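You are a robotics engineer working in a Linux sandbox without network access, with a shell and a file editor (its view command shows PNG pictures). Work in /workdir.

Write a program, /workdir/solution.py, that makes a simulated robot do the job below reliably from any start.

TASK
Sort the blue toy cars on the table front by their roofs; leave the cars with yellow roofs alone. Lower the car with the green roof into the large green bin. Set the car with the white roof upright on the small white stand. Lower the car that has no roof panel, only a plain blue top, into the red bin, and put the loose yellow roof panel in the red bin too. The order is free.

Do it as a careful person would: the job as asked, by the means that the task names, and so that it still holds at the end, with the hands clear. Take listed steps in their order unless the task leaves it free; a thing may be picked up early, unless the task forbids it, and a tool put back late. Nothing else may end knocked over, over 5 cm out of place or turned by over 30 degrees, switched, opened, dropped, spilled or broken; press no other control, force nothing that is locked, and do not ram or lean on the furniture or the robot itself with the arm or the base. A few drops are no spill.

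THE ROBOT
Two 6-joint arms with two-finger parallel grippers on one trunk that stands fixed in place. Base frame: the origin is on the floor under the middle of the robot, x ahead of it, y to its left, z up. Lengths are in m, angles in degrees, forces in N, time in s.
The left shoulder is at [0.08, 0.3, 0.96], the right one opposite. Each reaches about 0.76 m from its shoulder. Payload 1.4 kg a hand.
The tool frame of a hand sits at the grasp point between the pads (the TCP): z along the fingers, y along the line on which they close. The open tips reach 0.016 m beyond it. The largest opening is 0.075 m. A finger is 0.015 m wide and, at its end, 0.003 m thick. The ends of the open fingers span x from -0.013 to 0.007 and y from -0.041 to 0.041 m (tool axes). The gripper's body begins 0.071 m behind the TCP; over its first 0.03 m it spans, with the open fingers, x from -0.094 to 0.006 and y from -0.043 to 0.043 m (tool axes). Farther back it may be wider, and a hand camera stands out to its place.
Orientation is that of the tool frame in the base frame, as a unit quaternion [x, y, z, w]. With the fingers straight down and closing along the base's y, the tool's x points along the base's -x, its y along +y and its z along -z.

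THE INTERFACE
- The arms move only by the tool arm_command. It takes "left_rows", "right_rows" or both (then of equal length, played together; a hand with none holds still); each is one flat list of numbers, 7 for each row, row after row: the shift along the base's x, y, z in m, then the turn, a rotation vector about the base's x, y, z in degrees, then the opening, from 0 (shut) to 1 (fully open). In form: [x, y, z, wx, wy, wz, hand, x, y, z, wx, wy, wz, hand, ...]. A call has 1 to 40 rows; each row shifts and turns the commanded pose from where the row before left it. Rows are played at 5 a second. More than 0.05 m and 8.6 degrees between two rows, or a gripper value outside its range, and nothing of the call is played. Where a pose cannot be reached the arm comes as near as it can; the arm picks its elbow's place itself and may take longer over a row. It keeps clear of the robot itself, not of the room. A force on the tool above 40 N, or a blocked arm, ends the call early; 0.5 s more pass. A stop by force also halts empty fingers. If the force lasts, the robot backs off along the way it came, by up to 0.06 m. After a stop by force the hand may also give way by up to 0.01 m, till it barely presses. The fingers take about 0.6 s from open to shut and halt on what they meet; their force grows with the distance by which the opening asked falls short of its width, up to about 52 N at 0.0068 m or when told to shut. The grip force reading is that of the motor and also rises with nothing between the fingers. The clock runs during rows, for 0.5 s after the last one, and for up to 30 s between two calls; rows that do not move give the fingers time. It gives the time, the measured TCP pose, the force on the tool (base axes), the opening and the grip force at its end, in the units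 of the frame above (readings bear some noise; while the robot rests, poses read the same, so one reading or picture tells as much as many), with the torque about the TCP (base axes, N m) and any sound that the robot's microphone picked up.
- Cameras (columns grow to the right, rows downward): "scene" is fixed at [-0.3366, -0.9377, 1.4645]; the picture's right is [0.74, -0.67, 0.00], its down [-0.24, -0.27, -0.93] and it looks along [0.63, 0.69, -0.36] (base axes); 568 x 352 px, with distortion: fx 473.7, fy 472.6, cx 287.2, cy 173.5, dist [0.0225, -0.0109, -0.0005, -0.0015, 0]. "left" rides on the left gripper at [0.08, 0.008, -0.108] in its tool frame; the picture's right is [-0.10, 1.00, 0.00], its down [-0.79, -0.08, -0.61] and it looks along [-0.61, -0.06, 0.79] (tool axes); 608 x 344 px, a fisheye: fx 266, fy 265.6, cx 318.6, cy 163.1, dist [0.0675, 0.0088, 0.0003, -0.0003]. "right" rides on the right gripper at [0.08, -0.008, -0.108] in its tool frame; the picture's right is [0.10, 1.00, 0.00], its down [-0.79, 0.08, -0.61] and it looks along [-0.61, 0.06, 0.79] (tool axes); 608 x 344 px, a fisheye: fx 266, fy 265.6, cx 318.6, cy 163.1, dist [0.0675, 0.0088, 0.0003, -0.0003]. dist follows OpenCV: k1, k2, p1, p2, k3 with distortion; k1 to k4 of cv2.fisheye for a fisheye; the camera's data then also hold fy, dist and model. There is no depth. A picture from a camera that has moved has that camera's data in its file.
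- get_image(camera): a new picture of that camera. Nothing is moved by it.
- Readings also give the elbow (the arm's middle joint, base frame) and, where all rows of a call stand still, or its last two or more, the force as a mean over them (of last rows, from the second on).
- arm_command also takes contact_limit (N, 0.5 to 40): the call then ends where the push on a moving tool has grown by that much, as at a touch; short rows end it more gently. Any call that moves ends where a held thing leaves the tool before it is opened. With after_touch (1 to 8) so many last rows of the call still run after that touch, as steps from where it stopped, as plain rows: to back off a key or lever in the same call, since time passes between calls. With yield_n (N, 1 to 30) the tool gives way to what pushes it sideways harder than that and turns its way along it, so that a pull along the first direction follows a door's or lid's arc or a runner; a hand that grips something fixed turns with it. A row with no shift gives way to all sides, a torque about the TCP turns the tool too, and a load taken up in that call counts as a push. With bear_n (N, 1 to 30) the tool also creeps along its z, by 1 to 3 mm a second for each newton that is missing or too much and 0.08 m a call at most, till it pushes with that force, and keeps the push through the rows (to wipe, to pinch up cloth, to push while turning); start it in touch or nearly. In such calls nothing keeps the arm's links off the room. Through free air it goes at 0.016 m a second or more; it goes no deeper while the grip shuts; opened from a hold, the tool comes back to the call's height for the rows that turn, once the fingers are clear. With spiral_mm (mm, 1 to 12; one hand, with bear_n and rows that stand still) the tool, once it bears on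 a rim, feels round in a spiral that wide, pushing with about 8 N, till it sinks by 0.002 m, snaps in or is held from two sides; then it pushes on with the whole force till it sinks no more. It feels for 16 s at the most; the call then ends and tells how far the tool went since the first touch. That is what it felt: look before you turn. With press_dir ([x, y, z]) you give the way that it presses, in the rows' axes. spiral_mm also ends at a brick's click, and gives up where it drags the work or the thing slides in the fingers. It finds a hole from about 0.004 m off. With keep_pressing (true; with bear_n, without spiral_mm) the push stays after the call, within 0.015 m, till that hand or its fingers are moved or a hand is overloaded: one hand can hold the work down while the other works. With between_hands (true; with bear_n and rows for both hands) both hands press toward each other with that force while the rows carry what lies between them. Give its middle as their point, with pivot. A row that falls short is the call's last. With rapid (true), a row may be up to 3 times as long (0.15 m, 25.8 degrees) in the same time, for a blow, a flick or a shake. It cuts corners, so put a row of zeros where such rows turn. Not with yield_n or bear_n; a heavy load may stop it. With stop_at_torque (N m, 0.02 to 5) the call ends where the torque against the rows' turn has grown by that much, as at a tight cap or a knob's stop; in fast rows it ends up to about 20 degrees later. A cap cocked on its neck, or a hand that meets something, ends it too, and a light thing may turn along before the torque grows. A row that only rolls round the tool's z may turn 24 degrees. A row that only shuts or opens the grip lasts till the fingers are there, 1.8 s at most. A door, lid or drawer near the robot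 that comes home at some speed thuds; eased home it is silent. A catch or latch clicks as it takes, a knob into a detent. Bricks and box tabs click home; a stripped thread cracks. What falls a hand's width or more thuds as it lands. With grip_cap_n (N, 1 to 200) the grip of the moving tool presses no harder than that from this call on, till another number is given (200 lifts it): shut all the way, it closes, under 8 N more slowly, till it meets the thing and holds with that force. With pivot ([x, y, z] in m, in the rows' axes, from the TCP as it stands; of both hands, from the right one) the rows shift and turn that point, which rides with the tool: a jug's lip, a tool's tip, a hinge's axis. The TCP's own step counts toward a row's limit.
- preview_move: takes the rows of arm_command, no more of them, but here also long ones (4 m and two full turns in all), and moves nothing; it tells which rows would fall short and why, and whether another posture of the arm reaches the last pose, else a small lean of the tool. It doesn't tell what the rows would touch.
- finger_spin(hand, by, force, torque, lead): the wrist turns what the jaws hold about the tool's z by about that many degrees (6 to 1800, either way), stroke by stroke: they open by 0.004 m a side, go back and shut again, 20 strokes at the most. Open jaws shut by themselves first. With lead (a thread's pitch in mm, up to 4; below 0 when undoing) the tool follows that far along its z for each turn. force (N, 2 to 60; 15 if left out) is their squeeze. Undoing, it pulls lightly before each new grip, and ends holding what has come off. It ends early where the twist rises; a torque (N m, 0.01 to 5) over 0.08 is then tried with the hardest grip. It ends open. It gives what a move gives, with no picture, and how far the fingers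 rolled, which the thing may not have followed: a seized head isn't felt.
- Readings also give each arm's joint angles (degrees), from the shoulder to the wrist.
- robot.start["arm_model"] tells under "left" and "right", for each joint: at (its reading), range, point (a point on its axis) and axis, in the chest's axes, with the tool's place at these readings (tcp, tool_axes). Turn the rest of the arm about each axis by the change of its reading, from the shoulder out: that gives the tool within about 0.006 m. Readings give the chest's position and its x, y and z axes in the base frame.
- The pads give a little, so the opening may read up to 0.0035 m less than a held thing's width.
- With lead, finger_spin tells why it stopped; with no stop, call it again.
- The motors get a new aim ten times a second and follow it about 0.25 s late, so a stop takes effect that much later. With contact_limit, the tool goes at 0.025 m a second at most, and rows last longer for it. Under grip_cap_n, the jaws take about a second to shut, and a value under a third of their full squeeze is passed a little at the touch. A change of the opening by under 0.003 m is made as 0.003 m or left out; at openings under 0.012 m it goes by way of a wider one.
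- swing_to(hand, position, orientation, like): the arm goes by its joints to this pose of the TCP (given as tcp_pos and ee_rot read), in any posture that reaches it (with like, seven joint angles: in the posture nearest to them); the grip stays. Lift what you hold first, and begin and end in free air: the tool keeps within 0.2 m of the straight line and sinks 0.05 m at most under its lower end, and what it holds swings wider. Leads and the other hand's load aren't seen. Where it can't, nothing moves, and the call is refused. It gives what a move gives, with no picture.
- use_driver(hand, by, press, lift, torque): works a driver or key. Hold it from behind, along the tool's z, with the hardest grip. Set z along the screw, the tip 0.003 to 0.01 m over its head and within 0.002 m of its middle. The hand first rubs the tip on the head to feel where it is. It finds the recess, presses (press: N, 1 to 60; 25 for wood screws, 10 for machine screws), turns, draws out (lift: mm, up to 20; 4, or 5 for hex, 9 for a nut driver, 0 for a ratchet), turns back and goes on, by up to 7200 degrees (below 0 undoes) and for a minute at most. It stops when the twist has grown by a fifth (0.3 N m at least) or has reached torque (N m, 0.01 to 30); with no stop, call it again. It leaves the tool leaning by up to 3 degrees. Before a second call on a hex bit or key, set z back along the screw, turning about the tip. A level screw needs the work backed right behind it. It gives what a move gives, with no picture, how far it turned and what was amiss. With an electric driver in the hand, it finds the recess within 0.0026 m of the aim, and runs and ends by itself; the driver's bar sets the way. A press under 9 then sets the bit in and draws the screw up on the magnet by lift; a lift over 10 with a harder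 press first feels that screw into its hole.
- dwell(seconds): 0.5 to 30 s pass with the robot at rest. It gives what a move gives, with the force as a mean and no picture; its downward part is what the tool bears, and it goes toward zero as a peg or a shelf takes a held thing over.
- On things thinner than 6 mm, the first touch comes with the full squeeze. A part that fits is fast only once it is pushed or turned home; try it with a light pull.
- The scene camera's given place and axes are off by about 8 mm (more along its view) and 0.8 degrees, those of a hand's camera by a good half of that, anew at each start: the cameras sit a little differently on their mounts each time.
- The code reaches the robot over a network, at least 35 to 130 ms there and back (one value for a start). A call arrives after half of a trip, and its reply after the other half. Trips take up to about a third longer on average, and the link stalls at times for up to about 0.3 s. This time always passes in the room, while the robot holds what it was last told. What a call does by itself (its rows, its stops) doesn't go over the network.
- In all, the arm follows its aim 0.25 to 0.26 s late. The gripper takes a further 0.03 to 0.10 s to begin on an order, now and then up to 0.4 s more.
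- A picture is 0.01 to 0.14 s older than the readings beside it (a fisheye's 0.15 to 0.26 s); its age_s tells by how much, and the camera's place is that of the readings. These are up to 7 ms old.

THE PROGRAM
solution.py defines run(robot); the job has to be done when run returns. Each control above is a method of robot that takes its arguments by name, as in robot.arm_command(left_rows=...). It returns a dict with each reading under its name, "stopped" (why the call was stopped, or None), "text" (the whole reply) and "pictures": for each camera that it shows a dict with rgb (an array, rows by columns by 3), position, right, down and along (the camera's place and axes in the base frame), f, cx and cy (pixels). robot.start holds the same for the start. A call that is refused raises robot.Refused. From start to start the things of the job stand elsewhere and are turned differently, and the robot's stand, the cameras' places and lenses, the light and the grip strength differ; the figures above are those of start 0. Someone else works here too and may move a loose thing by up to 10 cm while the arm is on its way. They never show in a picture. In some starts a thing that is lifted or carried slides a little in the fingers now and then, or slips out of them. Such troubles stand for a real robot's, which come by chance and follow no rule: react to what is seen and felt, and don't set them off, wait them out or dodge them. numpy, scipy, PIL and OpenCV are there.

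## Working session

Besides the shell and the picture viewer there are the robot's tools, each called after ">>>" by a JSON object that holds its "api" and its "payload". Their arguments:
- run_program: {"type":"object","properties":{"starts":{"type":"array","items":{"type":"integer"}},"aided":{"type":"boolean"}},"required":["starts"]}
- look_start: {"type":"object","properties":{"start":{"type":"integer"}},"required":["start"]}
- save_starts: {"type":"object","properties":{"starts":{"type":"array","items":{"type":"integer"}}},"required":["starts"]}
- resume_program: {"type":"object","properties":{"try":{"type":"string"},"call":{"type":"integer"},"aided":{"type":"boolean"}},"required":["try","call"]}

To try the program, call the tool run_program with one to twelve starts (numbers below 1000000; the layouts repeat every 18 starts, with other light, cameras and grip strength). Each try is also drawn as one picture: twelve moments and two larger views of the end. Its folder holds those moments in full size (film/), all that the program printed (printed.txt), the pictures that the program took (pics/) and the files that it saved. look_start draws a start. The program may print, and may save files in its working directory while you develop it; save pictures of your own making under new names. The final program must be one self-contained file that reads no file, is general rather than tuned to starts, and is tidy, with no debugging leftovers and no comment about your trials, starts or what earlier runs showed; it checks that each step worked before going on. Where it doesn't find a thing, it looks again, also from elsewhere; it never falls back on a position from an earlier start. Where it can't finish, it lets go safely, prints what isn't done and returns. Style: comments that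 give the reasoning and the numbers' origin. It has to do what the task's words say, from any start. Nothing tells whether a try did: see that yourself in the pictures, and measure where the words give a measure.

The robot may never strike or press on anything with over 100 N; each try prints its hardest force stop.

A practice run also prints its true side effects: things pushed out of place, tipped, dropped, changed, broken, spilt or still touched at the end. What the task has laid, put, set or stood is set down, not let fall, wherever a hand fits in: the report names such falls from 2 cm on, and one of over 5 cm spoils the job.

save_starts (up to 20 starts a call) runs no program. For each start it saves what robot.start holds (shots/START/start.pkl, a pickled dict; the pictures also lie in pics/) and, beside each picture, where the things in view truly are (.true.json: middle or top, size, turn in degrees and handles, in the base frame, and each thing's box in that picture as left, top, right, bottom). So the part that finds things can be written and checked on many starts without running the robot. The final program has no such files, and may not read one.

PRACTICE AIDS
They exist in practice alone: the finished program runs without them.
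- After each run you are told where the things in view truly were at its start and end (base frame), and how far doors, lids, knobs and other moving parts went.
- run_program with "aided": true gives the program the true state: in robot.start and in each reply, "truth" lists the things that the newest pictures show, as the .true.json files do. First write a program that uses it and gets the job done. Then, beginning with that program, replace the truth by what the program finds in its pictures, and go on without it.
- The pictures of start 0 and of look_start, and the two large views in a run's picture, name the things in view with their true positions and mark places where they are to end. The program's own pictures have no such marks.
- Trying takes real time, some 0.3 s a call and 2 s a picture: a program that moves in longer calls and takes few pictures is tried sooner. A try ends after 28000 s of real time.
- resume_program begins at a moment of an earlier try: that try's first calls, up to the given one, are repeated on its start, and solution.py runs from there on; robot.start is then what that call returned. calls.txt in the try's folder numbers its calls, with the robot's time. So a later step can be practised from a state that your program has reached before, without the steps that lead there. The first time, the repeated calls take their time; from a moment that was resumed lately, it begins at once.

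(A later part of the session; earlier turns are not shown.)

```bash
cd /workdir; cat src/50_*
```

```text
# ---------------------------------------------------------------- where things are

CAMERA_MOUNT = sigmas(2.5, 2.5, 6, 0.3, 0.3)  # the task gives about half of 8 mm and 0.8 degrees
JOINT_OFFSETS = np.full(6, 2.2 * DEG)  # together they give the task's 2 to 6 degrees at the fingertips
SHOULDER = sigmas(10, 10, 8, 0.7, 0)  # how far an arm as a whole is from where its model has it
WOBBLE = sigmas(1.5, 1.5, 1.5, 0.35, 0.35)  # what steady joint offsets leave unexplained
NUDGED = sigmas(3, 3, 0, 0, 2)  # allowed for in every look, so that a small shift is noticed
SHIFTED = sigmas(50, 50, 0, 0, 15)  # someone may move a thing by 10 cm
SLID = sigmas(2.5, 2.5, 2.5, 3, 3)  # a held thing may slide in the fingers
UNKNOWN = sigmas(50, 50, 0, 0, 60)  # so wide that the picture alone decides
SIGHT = 0.7  # from farther off a roof is under 20 pixels wide
CAR_WEIGHT = 2.1  # N, from the arm's sag


class Thing:
    """A thing of the job, and what is known of it apart from the filter's correction."""

    def __init__(self, name, shape, seated, weight=0.0, floor=0.0):
        self.name, self.shape, self.weight = name, shape, weight
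        self.floor = floor  # by so much it raises what is put in or on it
        self.seated = seated  # how surely it lies level on its ground
        self.base = None  # its pose, in the base frame or its holder's tool frame; None: not known
        self.holder = None
        self.last_place = None  # where it was before it was lost
        self.taken = None  # its pose and the arm's posture when it was last picked up
        self.slot = None  # where the filter keeps the correction of that pose


class World:
    """One Kalman filter over the poses of the things and the errors of both arms.

    The fingertips and cameras lie several degrees from where they are read. Each arm therefore has
    six joint offsets, an error of its camera's mount (seen from its own fingers), and a small wobble
    that changes with the posture. Every picture corrects these along with the things in it."""

    def __init__(self, robot):
        self.robot = robot
        self.chance = np.random.default_rng(0)
        self.arms = [Arm(robot, hand) for hand in HANDS]
        self.state, self.spread = np.zeros(0), np.zeros((0, 0))
        for arm in self.arms:
            arm.offsets, arm.shoulder_error, arm.mount_error, arm.wobble = (
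                self.new_slot(sigma) for sigma in (JOINT_OFFSETS, SHOULDER, CAMERA_MOUNT, WOBBLE))
            arm.wobble_at = arm.q
            # The offsets turn the fingertips by degrees, but shift them by millimetres only.
            for ahead in (0.3, 0.55):
                goal = leaning(ahead, arm.points[0, 1], BENCH + 0.1, 0, 25 * DEG)
                q = minimise(lambda q: gap(goal, arm.tool(q)) * LEVER / MM, [arm.home], 15)[0][0]
                fit = Fit(goal, np.eye(6) * (LEVER == 1) / (8 * MM), np.zeros(6), 1, 0)
                self.state, self.spread, _ = self.weighed(lambda state: self.tool(arm, q, state), fit)
        # A car may stand with a wheel on the loose panel, so it is less surely level than the rest.
        level, wheeled = sigmas(0, 0, 0.5, 0.2, 0), sigmas(0, 0, 1.5, 1.8, 0)
        self.green_bin = Thing('the green bin', bin_shape(GREEN), level, floor=5 * MM)
        self.red_bin = Thing('the red bin', bin_shape(RED), level, floor=5 * MM)
        self.green_car = Thing('the car with the green roof', car_shape(GREEN), wheeled, CAR_WEIGHT)
        self.white_car = Thing('the car with the white roof', car_shape(WHITE), wheeled, CAR_WEIGHT)
        self.plain_car = Thing('the car with no roof panel', car_shape(BLUE), wheeled, CAR_WEIGHT)
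        self.panel = Thing('the loose yellow roof panel', Shape(roof_panel(YELLOW, 0, 0), YELLOW), level)
        self.stand = Thing('the white stand', stand_shape(), level, floor=31 * MM)
        self.bins = [self.green_bin, self.red_bin]
        self.things = self.bins + [self.green_car, self.white_car, self.plain_car, self.panel, self.stand]
        for thing in self.things:
            thing.slot = self.new_slot(UNKNOWN)
        self.feet = np.zeros((0, 2))  # all points of the bench that a thing has been seen to stand over
        self.fence = self.bench = None
        for arm in self.arms:  # each waits before its shoulder, short of the bench and above all that is on it
            waiting = leaning(0.27, arm.points[0, 1], BENCH + 0.28, 0, 28 * DEG)
            arm.rest = self.postures_for(arm, waiting[None])[0][0]

    def new_slot(self, sigma):
        """Six more numbers in the filter's state."""
        self.state, self.spread = np.pad(self.state, (0, 6)), np.pad(self.spread, (0, 6))
        self.spread[-6:, -6:] = np.diag(sigma ** 2)
        return slice(len(self.state) - 6, len(self.state))

    def allow(self, slot, sigma):
        self.spread[slot, slot] += np.diag(sigma ** 2)

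    def known(self):
        return [thing for thing in self.things if thing.base is not None]

    def tool(self, arm, q=None, state=None):
        """The true pose of the tool at these joint readings."""
        q, state = arm.q if q is None else q, self.state if state is None else state
        shoulder = upright(*arm.points[1], 0)
        return (shoulder @ pose_of(state[..., arm.shoulder_error]) @ inverse(shoulder)
                @ arm.tool(q + state[..., arm.offsets]) @ pose_of(state[..., arm.wobble]))

    def limb(self, arm, q):
        """Eight points along the forearm and the wrist."""
        joints = moved(arm.links(q + self.state[arm.offsets])[..., 2:5, :, :], arm.points[2:5, None])[..., 0, :]
        joints = joints + self.state[arm.shoulder_error][:3]
        elbow, wrist, motor = np.moveaxis(joints, -2, 0)
        return np.stack([*np.linspace(elbow, wrist, 6), (wrist + motor) / 2, motor], -2)

    def postures_for(self, arm, tools):
        """The nearest that the arm comes to each of these poses, and how far off that is (mm squared)."""
        seeds = np.tile(np.array([0, 25, 80, 70, 90, 0]) * DEG, (len(tools), 1))
        seeds[:, 0] = np.arctan2(*(tools[:, 1::-1, 3] - arm.points[0, 1::-1]).T) * arm.axes[0, 2]
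        roll = step_of(inverse(arm.tool(seeds)) @ tools)[:, 5]
        seeds[:, 5] = np.clip(roll * np.sign(arm.axes[5] @ arm.home_tool[:3, 2]), *arm.limits[:, 5])
        return minimise(lambda q: joined(
            gap(tools[:, None], self.tool(arm, q)) * LEVER / MM, arm.strain(q)), seeds, 16)

    def other(self, arm):
        return self.arms[1 - self.arms.index(arm)]

    def held_by(self, arm):
        return next((thing for thing in self.things if thing.holder is arm), None)

    def grasp(self, thing):
        """The pose of a held thing in the tool frame."""
        return thing.base @ pose_of(self.state[thing.slot])

    def mark_out(self, thing):
        """The things of the job stand on the bench, so what lies between them is bench. Between them
        and the robot there is nothing that stands higher."""
        self.feet = np.vstack([self.feet, moved(self.pose(thing), thing.shape.corners)[:, :2]])
        self.bench = ConvexHull(self.feet).equations
        robot = [(x, y) for x in (-0.2, 0.3) for y in (-0.7, 0.7)]
        self.fence = ConvexHull(np.vstack([self.feet, robot])).equations

    def outside(self, points, bench=False):
        """How far each point lies beyond the fence, or beyond the known bench; below 0 within."""
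        lines = self.bench if bench else self.fence
        return (points[..., :2] @ lines[:, :2].T + lines[:, 2]).max(-1)

    def camera(self, arm, state=None):
        state = self.state if state is None else state
        return self.tool(arm, None, state) @ arm.mount @ pose_of(state[..., arm.mount_error])

    def pose(self, thing, state=None):
        state = self.state if state is None else state
        pose = thing.base @ pose_of(state[..., thing.slot])
        return self.tool(thing.holder, None, state) @ pose if thing.holder else pose

    def put(self, thing, base, sigma, holder=None):
        """Starts the estimate of the thing anew."""
        thing.base, thing.holder = base, holder
        self.state[thing.slot] = self.spread[thing.slot] = self.spread[:, thing.slot] = 0
        self.allow(thing.slot, sigma)

    def slope(self, pose_at, pose, state):
        """The step from the pose to pose_at(state), and how it changes with the state."""
        steps = step_of(inverse(pose) @ pose_at(state + 1e-6 * np.eye(len(state) + 1, len(state), -1)))
        return steps[0], (steps[1:] - steps[0]).T / 1e-6

    def doubt(self, pose_at):
        """The covariance of pose_at(state), in its own axes."""
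        slope = self.slope(pose_at, pose_at(self.state), self.state)[1]
        return slope @ self.spread @ slope.T

    def weighed(self, pose_at, fit):
        """The iterated Kalman update by one fit: new state, new covariance, and the chi-square."""
        state = self.state
        for _ in range(3):
            step, slope = self.slope(pose_at, fit.pose, state)
            rows = fit.rows @ slope
            news = fit.values - fit.rows @ step + rows @ (state - self.state)
            weight = np.linalg.inv(rows @ self.spread @ rows.T + np.eye(len(rows)))
            gain = self.spread @ rows.T @ weight
            state = self.state + gain @ news
        spread = self.spread - gain @ rows @ self.spread
        return state, (spread + spread.T) / 2, news @ weight @ news

    def in_view(self, arm, but=None):
        """All that is known to be around, in the frame of that arm's camera."""
        scene = [(thing.shape, self.pose(thing)) for thing in self.known() if thing is not but]
        for other in self.arms:
            tool = self.tool(other)
            scene += [(other.fingers, tool), (HAND_BODY, tool)]
        back = inverse(self.camera(arm))
        return [(shape, back @ pose) for shape, pose in scene]

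    def seen_by(self, arm, thing):
        """The thing's pose in that arm's camera frame, as a function of the state."""
        return lambda state: inverse(self.camera(arm, state)) @ self.pose(thing, state)

    def look(self, arm, at=None):
        """Takes a picture with that hand and learns from it. Returns the things that it confirms.
        If the hand is placed to see one thing whole, that is at."""
        picture = arm.picture = Picture(self.robot.get_image(camera=arm.hand)['pictures'][arm.hand])
        for each in self.arms:
            each.fingers = fingers_shape(max(each.width, 0.2 * MM))
            # The play in the gears renews part of the wobble at the least move, a new posture all of it.
            change = np.abs(each.q - each.wobble_at).max()
            keep = (1 - 0.15 * ramp(change, 0.1 * DEG, DEG)) * np.exp(-change / (30 * DEG))
            self.state[each.wobble] *= keep
            self.spread[each.wobble] *= keep
            self.spread[:, each.wobble] *= keep
            self.allow(each.wobble, WOBBLE * np.sqrt(1.01 - keep ** 2))
            each.wobble_at = each.q
        load = self.held_by(arm)
        if load:
            self.allow(load.slot, SLID / 2.5)
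        self.check_mount(arm, picture)
        # What looks largest comes first: it corrects the arm best, which narrows the search for the rest.
        back = inverse(self.camera(arm))
        nearest = sorted(self.known(), key=lambda thing: norm((back @ self.pose(thing))[:3, 3]) / thing.shape.radius)
        seen = [thing for thing in nearest if self.track(arm, thing, thing is at)]
        seen += [thing for thing in nearest if thing not in seen and self.track(arm, thing, thing is at, far=True)]
        seen += self.discover(arm, picture)
        if self.stand.base is None and self.discover_stand(arm, picture):
            seen.append(self.stand)
        arm.seen = seen
        return seen

    def shows_inside(self, arm, home, thing):
        """Whether the thing's colour covers a quarter of its footprint in that bin, however it may lie."""
        picture, camera, shape = arm.picture, self.camera(arm), thing.shape
        rays = picture.rays(np.argwhere(picture.paint == shape.colour)[:, ::-1])
        ways = rays @ camera[:3, :3].T
        reach = (BENCH + home.floor + shape.middle[2] - camera[2, 3]) / np.minimum(ways[:, 2], -1e-3)
        points = moved(inverse(self.pose(home)), camera[:3, 3] + reach[:, None] * ways)
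        inside = (np.abs(points[:, :2]) < home.shape.high[:2]).all(1)
        inside &= home.shape.cast(self.seen_by(arm, home)(self.state), rays)[0] > reach - 10 * MM
        return ((reach[inside] / picture.focal[0]) ** 2).sum() > np.prod((shape.high - shape.low)[:2]) / 4

    def check_mount(self, arm, picture):
        """The hand's own fingers show how its camera sits."""
        if self.held_by(arm):
            return  # a held thing hides the fingertips, and the pads give

        def fingers_at(state):
            return inverse(arm.mount @ pose_of(state[..., arm.mount_error]))
        pose = fingers_at(self.state)
        fit = picture.fit(arm.fingers, pose, self.doubt(fingers_at), [(HAND_BODY, pose)], self.chance)
        if fit and fit.agreement > 0.75:
            self.learn(fingers_at, fit)

    def track(self, arm, thing, whole, far=False):
        """Confirms a known thing near where it is expected or, with far, follows it to where it went."""
        picture, pose_at, others = arm.picture, self.seen_by(arm, thing), self.in_view(arm, thing)
        pose, doubt = pose_at(self.state), self.doubt(pose_at)
        # One stretch of a bin's wall looks like the next, so a part of a bin misleads about where along its
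        # length it is. Such a view is believed only for a shift across, beside an empty hand that it may hit.
        partly = thing in self.bins and not whole
        movable = not partly or norm(pose[:3, 3]) < 0.25 and not self.held_by(arm)
        if norm(pose[:3, 3]) > SIGHT or far and not movable:
            return False
        guesses = [pose]
        if far and not thing.holder and thing is not self.stand:
            rough = picture.locate(thing.shape, pose, doubt + np.diag(SHIFTED ** 2), others, self.chance)
            if rough is None:
                return False
            # A bin's low front and its label make that rough pose err along its length, by up to 6 cm.
            guesses = rough @ upright(np.array([0, -0.04, 0.04] if thing in self.bins else [0]), 0, 0, 0)
        spread = doubt + np.diag(((SLID if thing.holder else NUDGED) * (1 + 1.5 * far)) ** 2)
        fits = [picture.fit(thing.shape, guess, spread, others, self.chance) for guess in guesses]
        fits = [fit for fit in fits if self.convincing(picture, thing, fit, others, strict=far)]
        if not fits:
            return False
        fit = max(fits, key=lambda fit: fit.points * fit.agreement ** 4)
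        if self.learn(pose_at, fit):
            return True
        if not (movable and self.convincing(picture, thing, fit, others, strict=True)):
            return False
        if partly and abs((inverse(pose) @ fit.pose)[1, 3]) < 12 * MM:
            return False
        # A clear fit in an unexpected place: the thing has moved, or an arm is off its model.
        if thing.holder is not arm:
            self.allow((thing.holder or arm).wobble, 2 * WOBBLE)
        if thing is self.stand or thing.holder is self.other(arm):
            return self.learn(pose_at, fit)
        return self.adopt(arm, thing, fit)

    def learn(self, pose_at, fit):
        """Corrects the state by the fit, unless the two are at odds."""
        state, spread, surprise = self.weighed(pose_at, fit)
        if surprise < 22:  # chi-square with six degrees of freedom: 1 in 1000
            self.state, self.spread = state, spread
        return surprise < 22

    def convincing(self, picture, thing, fit, others, strict):
        """Whether edges and colours bear the fit out. It takes more (strict) to tell of a new place."""
        if fit and thing is self.stand:
            # About half of its edges are lost in its own shadow. As many could be those of a dark rail.
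            return fit.agreement > 0.42 and fit.points >= (26 if strict else 14) and (
                not strict or picture.bright_around(thing.shape, fit.pose, others))
        # The share of the edges that must be found. A bin's are plain and sharp, a car's are rounded.
        least = ((0.7, 0.8) if thing in self.bins else (0.55, 0.72))[strict]
        if fit is None or fit.agreement < least:
            return False
        if strict and fit.points < (45 if thing.shape.colour == BLUE else 22):
            return False
        body, roof = picture.paint_shares(thing.shape, fit.pose, others)
        if thing.shape.colour == BLUE and strict and not thing.holder and not roof > 0.5:
            return False  # the cars differ only by their roofs
        return body > 0.6

    def adopt(self, arm, thing, fit):
        """Takes the thing to be where the fit shows it, if it could rest there."""
        before = thing.base, thing.holder, self.state.copy(), self.spread.copy()
        pose = self.camera(arm) @ fit.pose
        if thing.holder:
            self.put(thing, inverse(self.tool(thing.holder)) @ pose, sigmas(10, 10, 10, 10, 10), thing.holder)
        else:
            self.put(thing, self.at_rest(thing, pose), thing.seated + UNKNOWN)
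        if not self.learn(self.seen_by(arm, thing), fit):
            thing.base, thing.holder, self.state, self.spread = before
            return False
        if not thing.holder and not self.support(thing, pose):
            self.mark_out(thing)
        return True

    def support(self, thing, pose):
        """The bin or the stand over which the thing is at that pose; None for the bench."""
        for under in self.bins + [self.stand]:
            if under.base is not None and not thing.floor:
                middle = moved(inverse(self.pose(under)) @ pose, thing.shape.middle[None])[0]
                if (np.abs(middle[:2]) < under.shape.high[:2]).all():
                    return under
        return None

    def lies_at(self, thing, home):
        return thing.base is not None and self.support(thing, self.pose(thing)) is home

    def in_bin(self, thing):
        pose = self.pose(thing)
        return pose[2, 3] < BENCH + 0.07 and self.support(thing, pose) in self.bins

    def at_rest(self, thing, pose):
        """The pose, set level on what is under it."""
        under = self.support(thing, pose)
        return upright(*pose[:2, 3], BENCH + (under.floor if under else 0), heading_of(pose))

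    def discover(self, arm, picture):
        """Tries the things that are still missing on the patches of colour that nothing known explains."""
        found, stray = [], {}
        for colour in (GREEN, RED, BLUE, YELLOW):
            stray[colour] = self.unexplained(arm, picture, colour)
            left = cv2.morphologyEx(stray[colour], cv2.MORPH_OPEN, np.ones((3, 3)))
            for _ in range(6):
                missing = [t for t in self.things if t.base is None and t.shape.colour == colour]
                count, labels, stats, middles = cv2.connectedComponentsWithStats(left)
                if not missing or count < 2:
                    break
                number = 1 + stats[1:, 4].argmax()
                patch = (labels == number).astype(np.uint8)
                left[patch > 0] = 0
                if colour == YELLOW:  # a roof on one of the other cars has their blue around it
                    rim = cv2.dilate(patch, np.ones((9, 9))) > patch
                    if stray[BLUE][rim].mean() > 0.12:
                        continue
                thing = self.identify(arm, picture, missing, middles[number], stats[number, 4])
                if thing:
                    found.append(thing)
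                    stray[colour] = self.unexplained(arm, picture, colour)
                    left |= patch & cv2.morphologyEx(stray[colour], cv2.MORPH_OPEN, np.ones((7, 7)))
        return found

    def unexplained(self, arm, picture, colour):
        """The pixels of that colour, less those on known things that bear it."""
        mask = (picture.paint == colour).astype(np.uint8)
        rows, columns = np.nonzero(mask[::2, ::2])
        bearers = [(shape, pose) for shape, pose in self.in_view(arm) if colour in shape.paints]
        hit = picture.first_hits(bearers, picture.rays(np.stack([columns, rows], 1) * 2))[1] >= 0
        explained = np.zeros_like(mask)
        explained[rows[hit] * 2, columns[hit] * 2] = 1
        return mask & ~cv2.dilate(explained, np.ones((5, 5)))

    def identify(self, arm, picture, missing, pixel, area):
        """Which of the missing things, if any, makes the patch of that area around the pixel."""
        shape, camera = missing[0].shape, self.camera(arm)
        ray = camera[:3, :3] @ picture.rays(pixel)
        distance = (BENCH + shape.middle[2] - camera[2, 3]) / min(ray[2], -1e-3)
        # The patch, in squares of the shape's radius; a whole thing covers about 1 to 2 of them.
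        size = area * (distance / picture.focal[0] / shape.radius) ** 2
        if distance > SIGHT or not 0.2 < size < 5:
            return None
        guess = self.at_rest(missing[0], upright(*(camera[:3, 3] + distance * ray)[:2], BENCH, 0))
        others, wide = self.in_view(arm), UNKNOWN * np.where(LEVER == 1, shape.radius / 0.15, 1)
        doubt = self.doubt(lambda state: inverse(self.camera(arm, state)) @ guess)
        rough = picture.locate(shape, inverse(camera) @ guess, doubt + np.diag(wide ** 2), others, self.chance)
        if rough is None:
            return None
        guess, fits = camera @ rough, []
        doubt = self.doubt(lambda state: inverse(self.camera(arm, state)) @ guess)
        for thing in missing:
            for turn in (0, np.pi / 2) if thing is self.panel else (0, np.pi):
                flip = upright(0, 0, 0, turn)
                axes = np.kron(np.eye(2), flip[:3, :3])
                spread = axes.T @ doubt @ axes + np.diag((thing.seated + 2.5 * NUDGED) ** 2)
                fit = picture.fit(thing.shape, rough @ flip, spread, others, self.chance)
                if self.convincing(picture, thing, fit, others, strict=True):
                    fits.append((fit, thing))
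        fit, thing = max(fits, key=lambda pair: pair[0].agreement, default=(None, None))
        return thing if fit and self.adopt(arm, thing, fit) else None

    def discover_stand(self, arm, picture):
        """The stand and its shadow make a grey island on the bench. Its outline is tried on each island."""
        dark, camera, others = picture.cues[DARK], self.camera(arm), self.in_view(arm)
        relief = dark - cv2.morphologyEx(cv2.GaussianBlur(dark, (0, 0), 1.5), cv2.MORPH_OPEN, np.ones((45, 45)))
        fits = []
        for bridge in (15, 3):  # its white top may split the island, and a wide bridge may join it to a rail
            grey = cv2.morphologyEx((relief > 0.2).astype(np.uint8), cv2.MORPH_CLOSE, np.ones((bridge, bridge)))
            count, labels, stats, _ = cv2.connectedComponentsWithStats(grey)
            for number in range(1, count):
                ray = camera[:3, :3] @ picture.rays(stats[number, :2] + stats[number, 2:4] / 2)
                distance = (BENCH + 0.025 - camera[2, 3]) / min(ray[2], -1e-3)
                size = stats[number, 4] * (distance / picture.focal[0] / self.stand.shape.radius) ** 2
                if distance > 0.6 or not 0.25 < size < 2.5 or (picture.paint[labels == number] < WHITE).mean() > 0.1:
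                    continue
                for turn in np.arange(0, 180, 15) * DEG:
                    guess = inverse(camera) @ upright(*(camera[:3, 3] + distance * ray)[:2], BENCH, turn)
                    spread = np.diag(sigmas(16, 16, 4, 0.5, 8) ** 2)
                    fit = picture.fit(self.stand.shape, guess, spread, others, self.chance)
                    if self.convincing(picture, self.stand, fit, others, strict=True):
                        fits.append(fit)
        return bool(fits) and self.adopt(arm, self.stand, max(fits, key=lambda fit: fit.agreement))
```

```bash
cd /workdir; cat src/60_* src/70_*
```

```text
# ---------------------------------------------------------------- free space

WANTED = 20 * MM  # the clearance that is aimed at: several times the arm's error in following a path
RUNG = 12.5 * MM  # the step in which a way up or down is planned
TOP = BENCH + 0.29  # at this height a hand and its load pass over everything


def beads(*knots):
    """Spheres (x, y, z, radius; given in mm) strung so closely that no wall of a bin fits between them."""
    spheres = [knots[0]]
    for start, end in zip(np.array(knots[:-1], float), np.array(knots[1:], float)):
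        count = 1 + int(norm(end[:3] - start[:3]) / (9 + min(start[3], end[3])))
        spheres += list(np.linspace(start, end, count + 1)[1:])
    return np.array(spheres) * MM


# The hand in its tool frame (a finger's y counts from its pad), and the loads in their own frames.
FINGER = np.vstack([beads((3, 3, 13, 3), (2, 4, -10, 4.5), (-4, 11, -50, 11), (-80, 11, -53, 11)),
                    beads((-3, 3, 13, 3), (-16, 3, -1, 4), (-40, 6, -34, 6))])
PALM = np.vstack([beads((-83, -32, -70, 12), (-5, -32, -70, 12), (-5, 32, -70, 12), (-83, 32, -70, 12),
                        (-83, -20, -70, 12)), beads((-44, 0, -100, 36), (-44, 0, -185, 38))])
CAR_BEADS = beads((66, 22, 24, 17), (48, 25, 24, 17), (-50, 25, 24, 17), (-65, 22, 24, 17), (-65, -22, 24, 17),
                  (-50, -25, 24, 17), (48, -25, 24, 17), (66, -22, 24, 17), (66, 0, 24, 17))
PANEL_BEADS = beads((17, 22, 6, 6), (-17, 22, 6, 6), (-17, -22, 6, 6), (17, -22, 6, 6), (17, 11, 6, 6))


class Room:
    """What one arm has to keep clear of, as the world is now believed to be, apart from the thing but.
    With alone, the other arm is taken to have made way."""

    def __init__(self, world, arm, but=None, alone=False):
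        self.world, self.arm = world, arm
        self.load = world.held_by(arm)
        self.obstacles = [(thing.shape, inverse(world.pose(thing)))
                          for thing in world.known() if thing not in (but, self.load)]
        self.other = np.zeros((0, 4))
        other = world.other(arm)
        self.avoid(other, other.rest if alone else other.q)

    def avoid(self, other, q):
        """Adds the other arm in that posture, as a few large spheres."""
        hand = moved(self.world.tool(other, q), np.array([(-20, 0, -25), (-44, 0, -85), (83, 0, -110)]) * MM)
        spheres = np.column_stack([np.vstack([hand, self.world.limb(other, q)]), [0.06, 0.075, 0.02] + [0.045] * 8])
        self.other = np.vstack([self.other, spheres])

    def distance(self, points, low):
        """From each point to the nearest obstacle. The bench does not count for the first (low) ones."""
        nearest = (np.sqrt((points ** 2).sum(-1)[..., None] - 2 * points @ self.other[:, :3].T
                           + (self.other[:, :3] ** 2).sum(1) + 1e-9) - self.other[:, 3] - WANTED).min(-1)
        for shape, back in self.obstacles:
            nearest = np.minimum(nearest, shape.distance(moved(back, points)))
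        if self.world.fence is not None:
            # What stands outside the things of the job is not known: it counts as 0.08 m high from
            # 0.04 m out, rising to 0.22 m, the height of the tallest tool on the bench.
            outside = self.world.outside(points) - 0.04
            above = points[..., 2] - BENCH - np.clip(0.08 + 2 * outside, 0.08, 0.22)
            nearest = np.minimum(nearest, np.maximum(-outside, 0.6 * above))
        nearest[..., low:] = np.minimum(nearest[..., low:], points[..., low:, 2] - BENCH)
        return nearest

    def hand_clearance(self, q, width, landing=True):
        """The room around each sphere of the hand and arm. In a landing the fingers may near the bench."""
        camera = self.arm.mount[:3, 3] / MM
        finger = FINGER + np.multiply.outer(np.broadcast_to(width, q.shape[:-1]), [[0, 0.5, 0, 0]])
        body = np.vstack([PALM, beads((5, 0, -108, 5), (*camera, 5)), beads((*camera, 16))])
        tool = self.world.tool(self.arm, q)
        points = np.concatenate([moved(tool, finger[..., :3]), moved(tool, finger[..., :3] * [1, -1, 1]),
                                 moved(tool, body[:, :3]), self.world.limb(self.arm, q)], -2)
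        radii = np.concatenate([FINGER[:, 3], FINGER[:, 3], body[:, 3], [0.04] * 8])
        return self.distance(points, 2 * len(FINGER) * landing) - radii

    def load_clearance(self, thing, pose, landing=True):
        """The same for a load at that pose."""
        spheres = PANEL_BEADS if thing is self.world.panel else CAR_BEADS
        return self.distance(moved(pose, spheres[:, :3]), len(spheres) * landing) - spheres[:, 3]

    def clearance(self, q):
        """As hand_clearance, with the fingers and the load as they are now."""
        room = self.hand_clearance(q, self.arm.width, landing=False)
        if self.load is None:
            return room
        pose = self.world.tool(self.arm, q) @ self.world.grasp(self.load)
        return joined(room, self.load_clearance(self.load, pose, landing=False))

    def rise(self, q, rung=RUNG):
        """Yields postures one above the other: straight up for 25 mm, then giving way more and more."""
        start, room, height = self.world.tool(self.arm, q), self.clearance(q), 0
        while start[2, 3] + height < TOP:
            height += rung
            free = over(height - 25 * MM)
            give = sigmas(1, 1, 1, 0.7, 0.7) + free * np.array([0.12, 0.12, 0, 1.5, 1.5, 1.5])
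            wanted, last = np.minimum(WANTED + 0.2 * free, room + 0.3 * free), q
            q = minimise(lambda q: joined(
                (gap(self.world.tool(self.arm, q), start) - [0, 0, height, 0, 0, 0]) / give,
                over(wanted - self.clearance(q)) / (1.5 * MM), self.arm.strain(q), (q - last) / (6 * DEG),
                self.arm.stretch(q) * ramp(free, 0, 0.05)), [q], 4)[0][0]
            yield q

    def above(self, q, height):
        """The posture on the rise from q that is so much higher."""
        rungs = int(np.ceil(height / RUNG))
        for _, q in zip(range(rungs), self.rise(q, height / rungs)):
            pass
        return q

    def line_is_clear(self, first, last):
        """Near its ends the line may be as tight as they are, farther from them it must be roomier."""
        line = np.linspace(first, last, 40)
        tools = self.world.tool(self.arm, line)
        way = np.append(0, np.cumsum(norm(gap(tools[1:], tools[:-1]) * LEVER)))[:, None]
        room = self.clearance(line)
        wanted = np.minimum(1.7 * WANTED, np.minimum(room[0] + 0.4 * way, room[-1] + 0.4 * (way[-1] - way)))
        return (room > wanted - 4 * MM).all()

    def route(self, goal):
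        """Postures from here to the goal: both ends are raised until the line between them is clear."""
        ends = [[self.arm.q], [goal]]
        rises = [self.rise(self.arm.q), self.rise(goal)]
        while not self.line_is_clear(ends[0][-1], ends[1][-1]):
            for side in np.argsort([self.world.tool(self.arm, end[-1])[2, 3] for end in ends]):
                higher = next(rises[side], None)
                if higher is not None:
                    ends[side].append(higher)
                    break
            else:
                if not all(self.line_is_clear(end[-1], self.arm.rest) for end in ends):
                    raise Trouble(f'there is no clear way for the {self.arm.hand} arm')
                ends[0].append(self.arm.rest)
                break
        return ends[0][1:] + ends[1][::-1]

    def viewpoint(self, point, distance, aside=-1.0):
        """A posture that looks down at the point from about that distance, past the walls of the bins.
        The hand stays at least so far aside of the point, toward its own side."""
        side = np.sign(self.arm.points[0, 1])
        ahead = unit(np.array([0, -0.22, 1]))  # the fingers hide the lower half of the picture
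        bins = [(shape, back) for shape, back in self.obstacles if shape.colour in (GREEN, RED)]

        def misfit(q):
            tool = self.world.tool(self.arm, q)
            camera = tool @ self.arm.mount
            ray = point - camera[..., :3, 3]
            sight = point - unit(ray)[..., None, :] * np.arange(0.06, 0.2, 0.03)[:, None]
            return joined((unit(ray) - camera[..., :3, :3] @ ahead) / (5 * DEG), (norm(ray) - distance) / 0.04,
                          (unit(ray)[..., 2] + 0.85) / 0.12,  # about 60 degrees down shows roofs and sides
                          over(aside - side * (tool[..., 1, 3] - point[1])) / 0.01,
                          over(0.22 - tool[..., 0, 3]) / 0.01,  # clear of the trunk
                          over(BENCH + 0.16 - tool[..., 2, 3]) / 0.01,  # above a bin, wherever it may be
                          over(2.5 * WANTED - self.clearance(q)) / 0.008,
                          *[over(0.045 - shape.distance(moved(back, sight))) / 0.02 for shape, back in bins],
                          self.arm.strain(q), self.arm.stretch(q), (q - self.arm.rest) / (50 * DEG))
        heading = np.arctan2(*(point - self.arm.points[0])[1::-1]) + np.arange(-60, 61, 30) * DEG
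        x, y = point[0] - 0.08 * np.cos(heading), point[1] - 0.08 * np.sin(heading)
        seeds = self.world.postures_for(self.arm, leaning(x, y, BENCH + 0.2, heading, 20 * DEG))[0]
        postures, costs = minimise(misfit, np.vstack([seeds, self.arm.rest]), 25)
        return postures[costs.argmin()]


# ---------------------------------------------------------------- planning a move of one thing
# Each wish is a misfit: a deviation over what is tolerable. A plan's cost is the sum of their squares.

LEEWAY = 10 * MM  # how far along a roof the fingers may be from its middle
# The corners of the fingertips in the tool frame; y is in openings.
TIP = np.array([(x, y, 0.016) for x in (-0.005, 0.006) for y in (-0.5, 0.5)])


def crowding(clearance):
    """The misfit for too little room. It grows gently at first, and steeply in the last 2 mm."""
    return (over(WANTED - clearance) / (8 * MM)) ** 2 + over(2 * MM - clearance) / (0.5 * MM)


class Grip:
    """A way to take a thing. In its frame z points out of the thing and the fingers close along y;
    its origin is where the lowest corner of the fingertips belongs. The hand may lean about y."""

    def __init__(self, frame, width, dislike, pillar):
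        self.frame, self.width = frame, width
        self.dislike = dislike  # a misfit for a hold that is less sure than the others
        self.pillar = pillar  # so far behind the origin a leaning finger would meet something wider

    def tips(self, tool):
        """The corners of the fingertips in this frame, from the tool's pose in the thing's frame."""
        return moved(inverse(self.frame) @ tool, TIP * [1, self.width, 1])

    def misfit(self, tool):
        local, tips = inverse(self.frame) @ tool, self.tips(tool)
        along, across, _ = np.moveaxis(tips.mean(-2), -1, 0)
        lean = np.arctan2(local[..., 0, 2], -local[..., 2, 2])
        behind = 11 * MM * np.tan(np.minimum(lean, 85 * DEG)) - tips[..., 0].min(-1)  # at the roof's height
        return np.stack([
            tips[..., 2].min(-1) / (0.2 * MM), across / (0.2 * MM), along / LEEWAY, (along / LEEWAY) ** 2 * 3,
            over(behind - self.pillar) / (0.5 * MM),
            local[..., 0, 1] / (0.4 * DEG), local[..., 2, 1] / (1.5 * DEG),  # the pads lie flat on the thing
            (lean - 20 * DEG) / (18 * DEG),  # with a slight lean the camera sees the thing best
            over(np.abs(lean - 33 * DEG) - 53 * DEG) / DEG,  # from -20 to 86 degrees the hand clears it
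            self.dislike + 0 * lean], -1)


def grips_of(thing):
    """A car is 84 mm wide, so it is taken by its cabin, with the fingertips just above its shoulders.
    A roof panel, on a car or loose, can also be taken by its front and rear edges."""
    # Each way: x and z of the fingertips (mm), the hand's turn (degrees), then width, dislike and pillar.
    if thing.shape.colour == YELLOW:
        ways = [(0, -1.5, 0, 0.057, 1, np.inf), (0, -1.5, 90, 0.045, 0, np.inf)]
    elif thing.shape.paints[-1] == BLUE:
        ways = [(-15, 49, 0, 0.052, 0, 0.015)]
    else:
        ways = [(-16, 49, 0, 0.057, 0, np.inf), (-18, 57, 90, 0.045, 6, np.inf)]
    return [Grip(upright(x * MM, 0, z * MM, (turn + half) * DEG), *rest)
            for x, z, turn, *rest in ways for half in (0, 180)]


class Site:
    """Where a thing is to rest: at the frame's origin, either way round, give or take shift (mm), turn and
    tilt (degrees) and a fall (mm). The fingers open there by opening; walls are a bin's half length and width."""

    def __init__(self, frame, shift, turn, tilt, fall, opening=OPEN, on_bench=False, walls=None):
        self.frame, self.opening, self.on_bench, self.walls = frame, opening, on_bench, walls
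        self.shift, self.turn, self.tilt, self.fall = shift * MM, turn * DEG, tilt * DEG, fall * MM
        self.roomy = shift > 5  # there is a choice, which is used to keep clear of other things

    def samples(self, chance, count):
        x, y = chance.normal(0, min(self.shift, 0.06) * 0.7, (2, count))
        turn = chance.normal(0, min(self.turn, 4), count) + np.pi * chance.integers(2, size=count)
        return self.frame @ upright(x, y, 0, turn)

    def misfit(self, room, thing, pose, tool, width):
        local = inverse(self.frame) @ pose
        corners = moved(local, thing.shape.corners)
        lowest = corners[..., 2].min(-1) - thing.shape.low[2]
        tips = moved(inverse(self.frame) @ tool, TIP * [1, width, 1])[..., 2].min(-1)
        fall = moved(local, thing.shape.middle[None])[..., 0, 2] - thing.shape.middle[2]
        terms = [local[..., :2, 3] / self.shift, local[..., 1, 0] / self.turn, local[..., :2, 2] / self.tilt,
                 lowest / self.fall,
                 over(fall - 14 * MM) / (1.5 * MM),  # from 2 cm on it is a drop, not a setting down
                 over(-np.minimum(lowest, tips + 2 * MM)) / (0.2 * MM)]  # nothing goes through the ground
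        if self.roomy:
            clearance = room.load_clearance(thing, pose)
            terms.append(crowding(clearance))
        if self.walls is not None:
            terms.append(over(np.abs(corners[..., :2]).max(-2) - self.walls + 10 * MM) / MM)
        if self.on_bench:  # well away from the other things, so that the hand gets at them
            edge = room.world.outside(moved(pose, thing.shape.corners), bench=True).max(-1)
            terms += [over(edge + 15 * MM) / (2 * MM), over(0.07 - clearance) / 0.04]
        return joined(*terms)


def exactly(pose):
    """The site of a thing that is to be taken where it stands."""
    return Site(pose, 0.2, 0.2, 0.2, 0.2)


def site_in(world, home):
    """The stand's lips leave a car 3 mm each way. In a bin the fingers open no more than they must."""
    frame = world.pose(home) @ upright(0, 0, home.floor, 0)
    if home is world.stand:
        return Site(frame, 0.5, 0.7, 1.5, 0.5)
    return Site(frame, 30, 1e4, 3.5, 2, opening=12 * MM, walls=home.shape.high[:2])


def site_on_bench(world, near=None):
    """Any free place among the things or, with near, about that pose."""
    if near is not None:
        return Site(near, 12, 8, 1.5, 0.5, on_bench=True)
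    return Site(upright(*world.feet.mean(0), BENCH, 0), 120, 1e4, 0.5, 0.5, on_bench=True)


def posture_misfit(room, q, width):
    return joined(crowding(room.hand_clearance(q, min(OPEN, width))), room.arm.strain(q), room.arm.stretch(q))


class Plan:
    """grasp is the tool's pose in the thing's frame; the postures are those to take and to set down."""

    def __init__(self, cost, arm, grip, grasp, postures):
        self.cost, self.arm, self.grip, self.grasp, self.postures = cost, arm, grip, grasp, postures


def plans_for(world, arm, thing, source, target):
    """For each grip the best way to take the thing at the source and set it down at the target."""
    room, chance, plans = Room(world, arm, but=None if source.on_bench else thing, alone=True), world.chance, []
    for grip in grips_of(thing):
        # The seeds: 60 random grasps and places, of which those that the arm reaches best are kept.
        count = 60
        lean, along = chance.uniform(-10 * DEG, 85 * DEG, count), chance.uniform(-1, 1, count) * LEEWAY
        grasps = grip.frame @ leaning(along - 0.016 * np.sin(lean), 0, 0.016 * np.cos(lean) + 0.004, 0, lean)
        starts = source.samples(chance, count) if source.roomy else source.frame
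        tools = np.concatenate([starts @ grasps, target.samples(chance, count) @ grasps])
        postures, costs = world.postures_for(arm, tools)
        costs = costs[:count] + costs[count:]
        if costs.min() > 60 ** 2:  # 6 cm out of reach
            continue
        # The unknowns: both postures, and the grasp as a step from a usual one, scaled to suit the angles.
        usual, scale = grip.frame @ leaning(0, 0, 0, 0, 30 * DEG), np.array([0.2, 0.2, 0.2, 1, 1, 1])
        x = np.hstack([postures[:count], postures[count:], step_of(inverse(usual) @ grasps) / scale])

        def misfit(x):
            grasp, terms = usual @ pose_of(x[..., 12:] * scale), []
            for site, q in ((source, x[..., :6]), (target, x[..., 6:12])):
                tool = world.tool(arm, q)
                terms += [site.misfit(room, thing, tool @ inverse(grasp), tool, grip.width),
                          posture_misfit(room, q, grip.width + site.opening)]
            return joined(grip.misfit(grasp), *terms)
        for keep, rounds in ((40, 0), (10, 15), (3, 40)):
            x, costs = minimise(misfit, x[np.argsort(costs)[:keep]], rounds)
        best = x[costs.argmin()]
        plans.append(Plan(costs.min(), arm, grip, usual @ pose_of(best[12:] * scale), (best[:6], best[6:12])))
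    return plans


def best_plan(world, thing, source, target):
    plans = [plan for arm in world.arms for plan in plans_for(world, arm, thing, source, target)]
    return min(plans, key=lambda plan: plan.cost, default=Plan(np.inf, None, None, None, None))


def posture_to_take(world, thing, plan, seed):
    """The plan's grasp, fitted to where the thing is now believed to be. Also returns its cost."""
    room, back = Room(world, plan.arm, but=thing), inverse(world.pose(thing))

    def misfit(q):
        grasp = back @ world.tool(plan.arm, q)
        return joined(plan.grip.misfit(grasp), gap(grasp, plan.grasp) / sigmas(2, 2, 2, 0.7, 0.7),
                      posture_misfit(room, q, OPEN))
    postures, costs = minimise(misfit, [seed], 12)
    return postures[0], costs[0]


def posture_to_set_down(world, thing, site, seed=None):
    """The same for a held thing and its site. Without a seed, postures all over the site are tried."""
    arm, grasp = thing.holder, world.grasp(thing)
    room = Room(world, arm)

    def misfit(q):
        tool = world.tool(arm, q)
        return joined(site.misfit(room, thing, tool @ grasp, tool, arm.width),
                      posture_misfit(room, q, arm.width + site.opening))
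    seeds = world.postures_for(arm, site.samples(world.chance, 40) @ inverse(grasp))[0] if seed is None else [seed]
    postures, costs = minimise(misfit, seeds, 20)
    return postures[costs.argmin()], costs.min()
```

```bash
cd /workdir; cat src/80_*
```

```text
# ---------------------------------------------------------------- the job

# The first looks of each hand: distance from its shoulder, height over the bench, heading (outward), lean.
SURVEY = [(0.22, 0.28, 20, 24), (0.26, 0.29, -15, 30), (0.36, 0.27, -45, 33), (0.48, 0.22, -28, 43)]
TOO_COSTLY = 400  # a plan of this cost grazes something or drops its load by more than 4 cm
DETOUR = 30  # the cost that is put on setting a thing down on the way
EMPTY = 0.02  # fingers that are nearer than this hold nothing: the narrowest grip is 45 mm
ATTEMPTS = 7  # for each thing


class Job:
    def __init__(self, robot):
        world = self.world = World(robot)
        # The panel goes in before the car, which would leave it no room on the bin's floor.
        self.homes = {world.green_car: world.green_bin, world.panel: world.red_bin,
                      world.plain_car: world.red_bin, world.white_car: world.stand}
        self.laid = set()  # what the hands have set down at its home, rather than lost there
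        self.done = set()  # what a look has shown at its home

    def go(self, arm, q, pace=1.0):
        arm.follow(Room(self.world, arm).route(q), pace)

    def make_way(self, arm):
        if np.abs(arm.q - arm.rest).max() > 3 * DEG:
            self.go(arm, arm.rest, 1.5)

    def survey(self):
        """Each hand sweeps its half of the bench. The looks from several postures also show its errors."""
        world = self.world
        for arm in world.arms:  # a hand may begin low among the things, so it first goes straight up
            arm.follow([q for q in Room(world, arm).rise(arm.q) if world.tool(arm, q)[2, 3] < BENCH + 0.2]
                       + [arm.rest])
        for arm in world.arms:
            side = np.sign(arm.points[0, 1])
            for reach, height, heading, lean in SURVEY:
                heading *= side * DEG
                x, y = arm.points[0, :2] + reach * np.array([np.cos(heading), np.sin(heading)])
                tool = leaning(x, y, BENCH + height, heading, lean * DEG)
                arm.follow(world.postures_for(arm, tool[None])[0], 1.5)
                world.look(arm)
            arm.follow([arm.rest], 1.5)

    def nearer_arm(self, point):
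        return self.world.arms[int(point[1] < 0)]

    def look_at(self, point, distance, arm, thing=None):
        self.make_way(self.world.other(arm))
        self.go(arm, Room(self.world, arm).viewpoint(point, distance), 1.5)
        return self.world.look(arm, thing)

    def find(self, thing):
        """Looks along the bench front until the thing shows, beginning where it was last.
        Returns the arm that saw it."""
        spots = np.array([(x, y, BENCH) for x in (0.45, 0.65) for y in np.arange(-0.45, 0.5, 0.15)])
        looks = [(spot, 0.28, self.nearer_arm(spot)) for spot in spots]
        if thing.last_place is not None:
            spot, arm = thing.last_place, self.nearer_arm(thing.last_place)
            looks.sort(key=lambda look: norm(look[0] - spot))
            looks = [(spot, 0.3, arm), (spot, 0.3, self.world.other(arm))] + looks
        for look in looks:
            if thing in self.look_at(*look):
                return look[2]
        raise Trouble(f'{thing.name} was not found')

    def lose(self, thing):
        thing.last_place = np.append(self.world.pose(thing)[:2, 3], BENCH)
        thing.base = thing.holder = None

    def inspect(self, thing):
        """A close look, so that what follows rests on where the thing is now. Returns the arm that took it."""
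        world = self.world
        if thing.base is not None:
            for distance in np.array([1, 1.25, 1.1]) * (0.36 if thing in world.bins else 0.25):
                point = world.pose(thing)[:3, 3]
                arm = self.nearer_arm(point)
                seen = self.look_at(point, distance, arm, thing)
                # If it shows in a new place, the next look has to bear that out.
                if thing in seen and norm(world.pose(thing)[:3, 3] - point) < 15 * MM:
                    return arm
            self.lose(thing)
        return self.find(thing)

    def check(self, thing):
        """Fresh looks at the thing and its home. Tells whether it is there."""
        world, home = self.world, self.homes[thing]
        if home is world.stand:
            if not world.lies_at(thing, home):
                self.inspect(home)
            self.inspect(thing)
            # A car that rides on one of the 8 mm lips is higher or more tilted than this allows.
            seat = inverse(site_in(world, home).frame) @ world.pose(thing)
            return norm(seat[:3, 3]) < 12 * MM and abs(seat[1, 0]) < 8 * DEG and norm(seat[:2, 2]) < 6 * DEG
        arm = self.inspect(home)
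        if (thing.base is None or world.lies_at(thing, home)) and world.shows_inside(arm, home, thing):
            return True
        if thing is world.panel:
            self.uncover_panel()
        self.inspect(thing)
        return world.lies_at(thing, home)

    def sort(self, thing):
        """One attempt to bring the thing to its home."""
        world, home = self.world, self.homes[thing]
        direct = best_plan(world, thing, exactly(world.pose(thing)), site_in(world, home))
        if direct.cost > DETOUR + 15:  # even two easy legs cost about 15
            first, cost, place = self.detour(thing, home)
            if cost + DETOUR < min(direct.cost, TOO_COSTLY):
                self.move(thing, first, place=place)
                direct = best_plan(world, thing, exactly(world.pose(thing)), site_in(world, home))
        self.move(thing, direct, home)

    def detour(self, thing, home):
        """A place on the bench from which the home is easy to reach: the plan to get there, the cost of
        both legs, and the place."""
        world = self.world
        second = best_plan(world, thing, site_on_bench(world), site_in(world, home))
        if second.arm is None:
            return second, np.inf, None
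        place = world.at_rest(thing, world.tool(second.arm, second.postures[0]) @ inverse(second.grasp))
        first = best_plan(world, thing, exactly(world.pose(thing)), site_on_bench(world, place))
        return first, first.cost + second.cost, place

    def uncover_panel(self):
        """The car with no roof may stand over the panel. Then it is set aside first."""
        world, car, panel = self.world, self.world.plain_car, self.world.panel
        if car in self.done or panel.last_place is not None or panel.taken:
            return
        self.inspect(car)
        if panel.base is not None:
            corners = moved(inverse(world.pose(car)) @ world.pose(panel), panel.shape.corners)
            if car.shape.distance(corners).min() > 15 * MM:
                return
        first, _, place = self.detour(car, world.red_bin)
        was = world.pose(car)[:3, 3]
        self.move(car, first, place=place)
        panel.last_place = was

    def move(self, thing, plan, home=None, place=None):
        """Carries the thing as planned, to its home or to a place on the bench."""
        if plan.cost > TOO_COSTLY:
            raise Trouble(f'no safe way was found to move {thing.name}')
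        world, arm = self.world, plan.arm
        helper = world.other(arm)
        if home is world.stand:  # the car hides the stand from its own hand's camera, so the other hand watches
            self.make_way(arm)
            room = Room(world, helper)
            for q in np.linspace(*plan.postures, 4):
                room.avoid(arm, q)
                room.avoid(arm, Room(world, arm, alone=True).above(q, 0.15))
            self.go(helper, room.viewpoint(world.pose(home)[:3, 3] + [0, 0, 0.04], 0.25, aside=0.15), 1.5)
            world.look(helper)
        else:
            self.make_way(helper)
        self.take(thing, plan)
        self.set_down(thing, plan.postures[1], home, place)

    def approach(self, arm, q, refit, watch, stages):
        """Comes down on the posture q by stages (height, tolerance). At each, watch() takes pictures and
        refit() adapts the posture to them; the stage is repeated until the hand is where it should be."""
        world = self.world
        q = refit(q)
        for height, within in stages:
            for _ in range(5):
                self.go(arm, Room(world, arm).above(q, height), 1 if height > 0.04 else 0.6)
                arm.settle(within / 2)
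                watch(height)
                q = refit(q)
                off = norm(gap(world.tool(arm, Room(world, arm).above(q, height)), world.tool(arm)) * LANDING)
                if off < within:
                    break
            if off > 2 * within:
                raise Trouble(f'the {arm.hand} hand did not get into place')
        return q

    def take(self, thing, plan):
        """Comes down around the thing, shuts the fingers and lifts it a little."""
        world, arm, planned = self.world, plan.arm, self.world.pose(thing)

        def refit(q):
            q, cost = posture_to_take(world, thing, plan, q)
            change = gap(world.pose(thing), planned)
            if cost > TOO_COSTLY or norm(change[:3]) > 0.025 or norm(change[3:]) > 12 * DEG:
                raise Trouble(f'{thing.name} has moved')
            return q

        def watch(height):
            if thing not in world.look(arm) and not world.in_bin(thing):  # a bin's wall may hide it
                raise Trouble(f'{thing.name} is not where it was')
        arm.grip(1.0)
        # At 5 cm the fingertips are above the thing; at 9 mm they have 9 mm a side to spare around it.
        arm.sink(self.approach(arm, plan.postures[0], refit, watch, [(0.05, 10 * MM), (9 * MM, 3 * MM)]))
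        arm.grip(0.0)
        if abs(arm.width - plan.grip.width) > 6 * MM:
            arm.grip(1.0)
            raise Trouble(f'the fingers missed {thing.name}')
        thing.taken = world.pose(thing), arm.q
        self.laid.discard(thing)
        world.put(thing, inverse(world.tool(arm)) @ world.pose(thing), SLID, arm)
        arm.weight, arm.weight_at = thing.weight, moved(thing.base, thing.shape.middle[None])[0]
        self.go(arm, Room(world, arm).above(arm.q, 0.025), 0.5)
        self.check_hold(thing)
        if plan.grip.tips(inverse(world.grasp(thing)))[:, 2].min() > 5 * MM:  # about half of the hold
            raise Trouble(f'the fingers have too little of {thing.name}')

    def check_hold(self, thing):
        """The opening tells that the thing is still there, the picture how it hangs. The panel may show
        no more than its edge, but is too small for that to matter, and a bin's wall may hide the load."""
        world = self.world
        seen = thing in world.look(thing.holder)
        if thing.holder.width < EMPTY or not (seen or thing is world.panel or world.in_bin(thing)):
            raise Trouble(f'{thing.name} is not in the hand as it should be')

    def check_bin(self, arm, home):
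        """The bin may have been moved meanwhile. Unless it has just shown in its place, the other hand looks."""
        world, helper = self.world, self.world.other(arm)
        if home not in arm.seen:
            self.go(helper, Room(world, helper).viewpoint(world.pose(home)[:3, 3], 0.4), 1.5)
            there = home in world.look(helper, home)
            self.make_way(helper)
            if not there:
                raise Trouble(f'{home.name} is not where it was')

    def set_down(self, thing, q, home=None, place=None):
        """Lowers the held thing into or onto its home, or else onto the bench near the place."""
        world, arm = self.world, thing.holder
        into_bin = home in world.bins

        def site():
            return site_in(world, home) if home else site_on_bench(world, place)

        def refit(q):
            q, cost = posture_to_set_down(world, thing, site(), q)
            if cost > TOO_COSTLY / 4:
                q, cost = min((q, cost), posture_to_set_down(world, thing, site()), key=lambda pair: pair[1])
            if cost > TOO_COSTLY:
                raise Trouble(f'{thing.name} cannot be set down as it is held')
            return q

        def watch(height):
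            self.check_hold(thing)
            if into_bin and height > 0.1:
                self.check_bin(arm, home)
            if home is world.stand:
                world.look(world.other(arm))
        if home is world.stand:  # the last stage is just above the lips, and as exact as they need it
            stages = [(0.05, 10 * MM), (12 * MM, 2 * MM)]
        else:  # a bin's first stage is just above its rim
            stages = [(0.14, 15 * MM)] * into_bin + [(0.02, 6 * MM)]
        self.let_go(thing, self.approach(arm, q, refit, watch, stages), site())
        if home:
            self.laid.add(thing)
        if thing not in world.look(arm) and not home:
            self.inspect(thing)

    def let_go(self, thing, q, site):
        """The thing goes down till it touches, and 2 mm more: the soft arm makes under 2 N of that."""
        world, arm = self.world, thing.holder
        tool = world.tool(arm, q)
        lowest = moved(tool @ world.grasp(thing), thing.shape.corners)[:, 2].min() - thing.shape.low[2]
        tool[2, 3] -= lowest - site.frame[2, 3] + 2 * MM
        down = minimise(lambda x: joined(gap(tool, world.tool(arm, x)) * LEVER / MM, (x - q) / DEG), [q], 4)[0][0]
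        arm.follow([down], 0.3)
        arm.weight = 0.0  # the support bears it now; else the arm would spring up as the fingers open
        arm.follow([down])
        world.look(arm)
        arm.grip(min(1.0, (arm.width + site.opening) / OPEN))
        world.put(thing, world.at_rest(thing, world.pose(thing)), thing.seated + 1.5 * NUDGED)
        self.go(arm, Room(world, arm, but=thing).above(arm.q, 0.04), 0.5)

    def free_hands(self):
        """After trouble: notes what has slipped out, and puts what is still held back where it came from."""
        world = self.world
        for arm in world.arms:
            thing = world.held_by(arm)
            if thing:
                arm.grip(0.0)  # a stop halts the fingers; shutting them anew tells whether they still hold it
            if thing and arm.width < EMPTY:
                arm.weight = 0.0
                self.lose(thing)
                arm.follow([Room(world, arm).above(arm.q, 0.06)], 0.5)
                arm.grip(1.0)
            elif thing:
                self.make_way(world.other(arm))
                pose, q = thing.taken
                site = Site(pose, 6, 8, 1.5, 0.5)
                for _ in range(2):
                    q = posture_to_set_down(world, thing, site, q)[0]
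                    self.go(arm, Room(world, arm).above(q, 0.025), 0.7)
                    arm.settle()
                    world.look(arm)
                self.let_go(thing, posture_to_set_down(world, thing, site, q)[0], site)

    def attempt(self, step, *arguments):
        """Tries a step. Tells whether it went through."""
        try:
            step(*arguments)
        except (Trouble, self.world.robot.Refused, ValueError) as trouble:  # the last is a failed computation
            print(trouble)
            return False
        return True

    def withdraw(self):
        """Empties the hands and draws the arms back. One arm may be in the other's way, hence two rounds."""
        for _ in range(2):
            self.attempt(self.free_hands)
            for arm in self.world.arms:
                if not self.world.held_by(arm):
                    self.attempt(self.make_way, arm)

    def advance(self, thing, may_move):
        """Each attempt begins with a check, which also judges the attempt before it."""
        if self.check(thing):
            self.done.add(thing)
        elif may_move:
            self.sort(thing)

    def run(self):
        """Does the things in turn, and goes on to the next only with both hands empty."""
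        self.attempt(self.survey)
        for thing in self.homes:
            for left in range(ATTEMPTS, -1, -1):
                if thing in self.done or any(each.holder for each in self.homes):
                    break
                if not self.attempt(self.advance, thing, left > 0):
                    self.withdraw()
        self.withdraw()
        for thing, home in self.homes.items():
            if thing not in self.done:
                print(f'NOT done: {thing.name} has not been brought to {home.name}')
            elif thing not in self.laid:
                print(f'NOT done as asked: {thing.name} got to {home.name} without being set down there')
            else:
                print(f'Done: {thing.name} has been set down in its place, {home.name}')


def run(robot):
    Job(robot).run()
```

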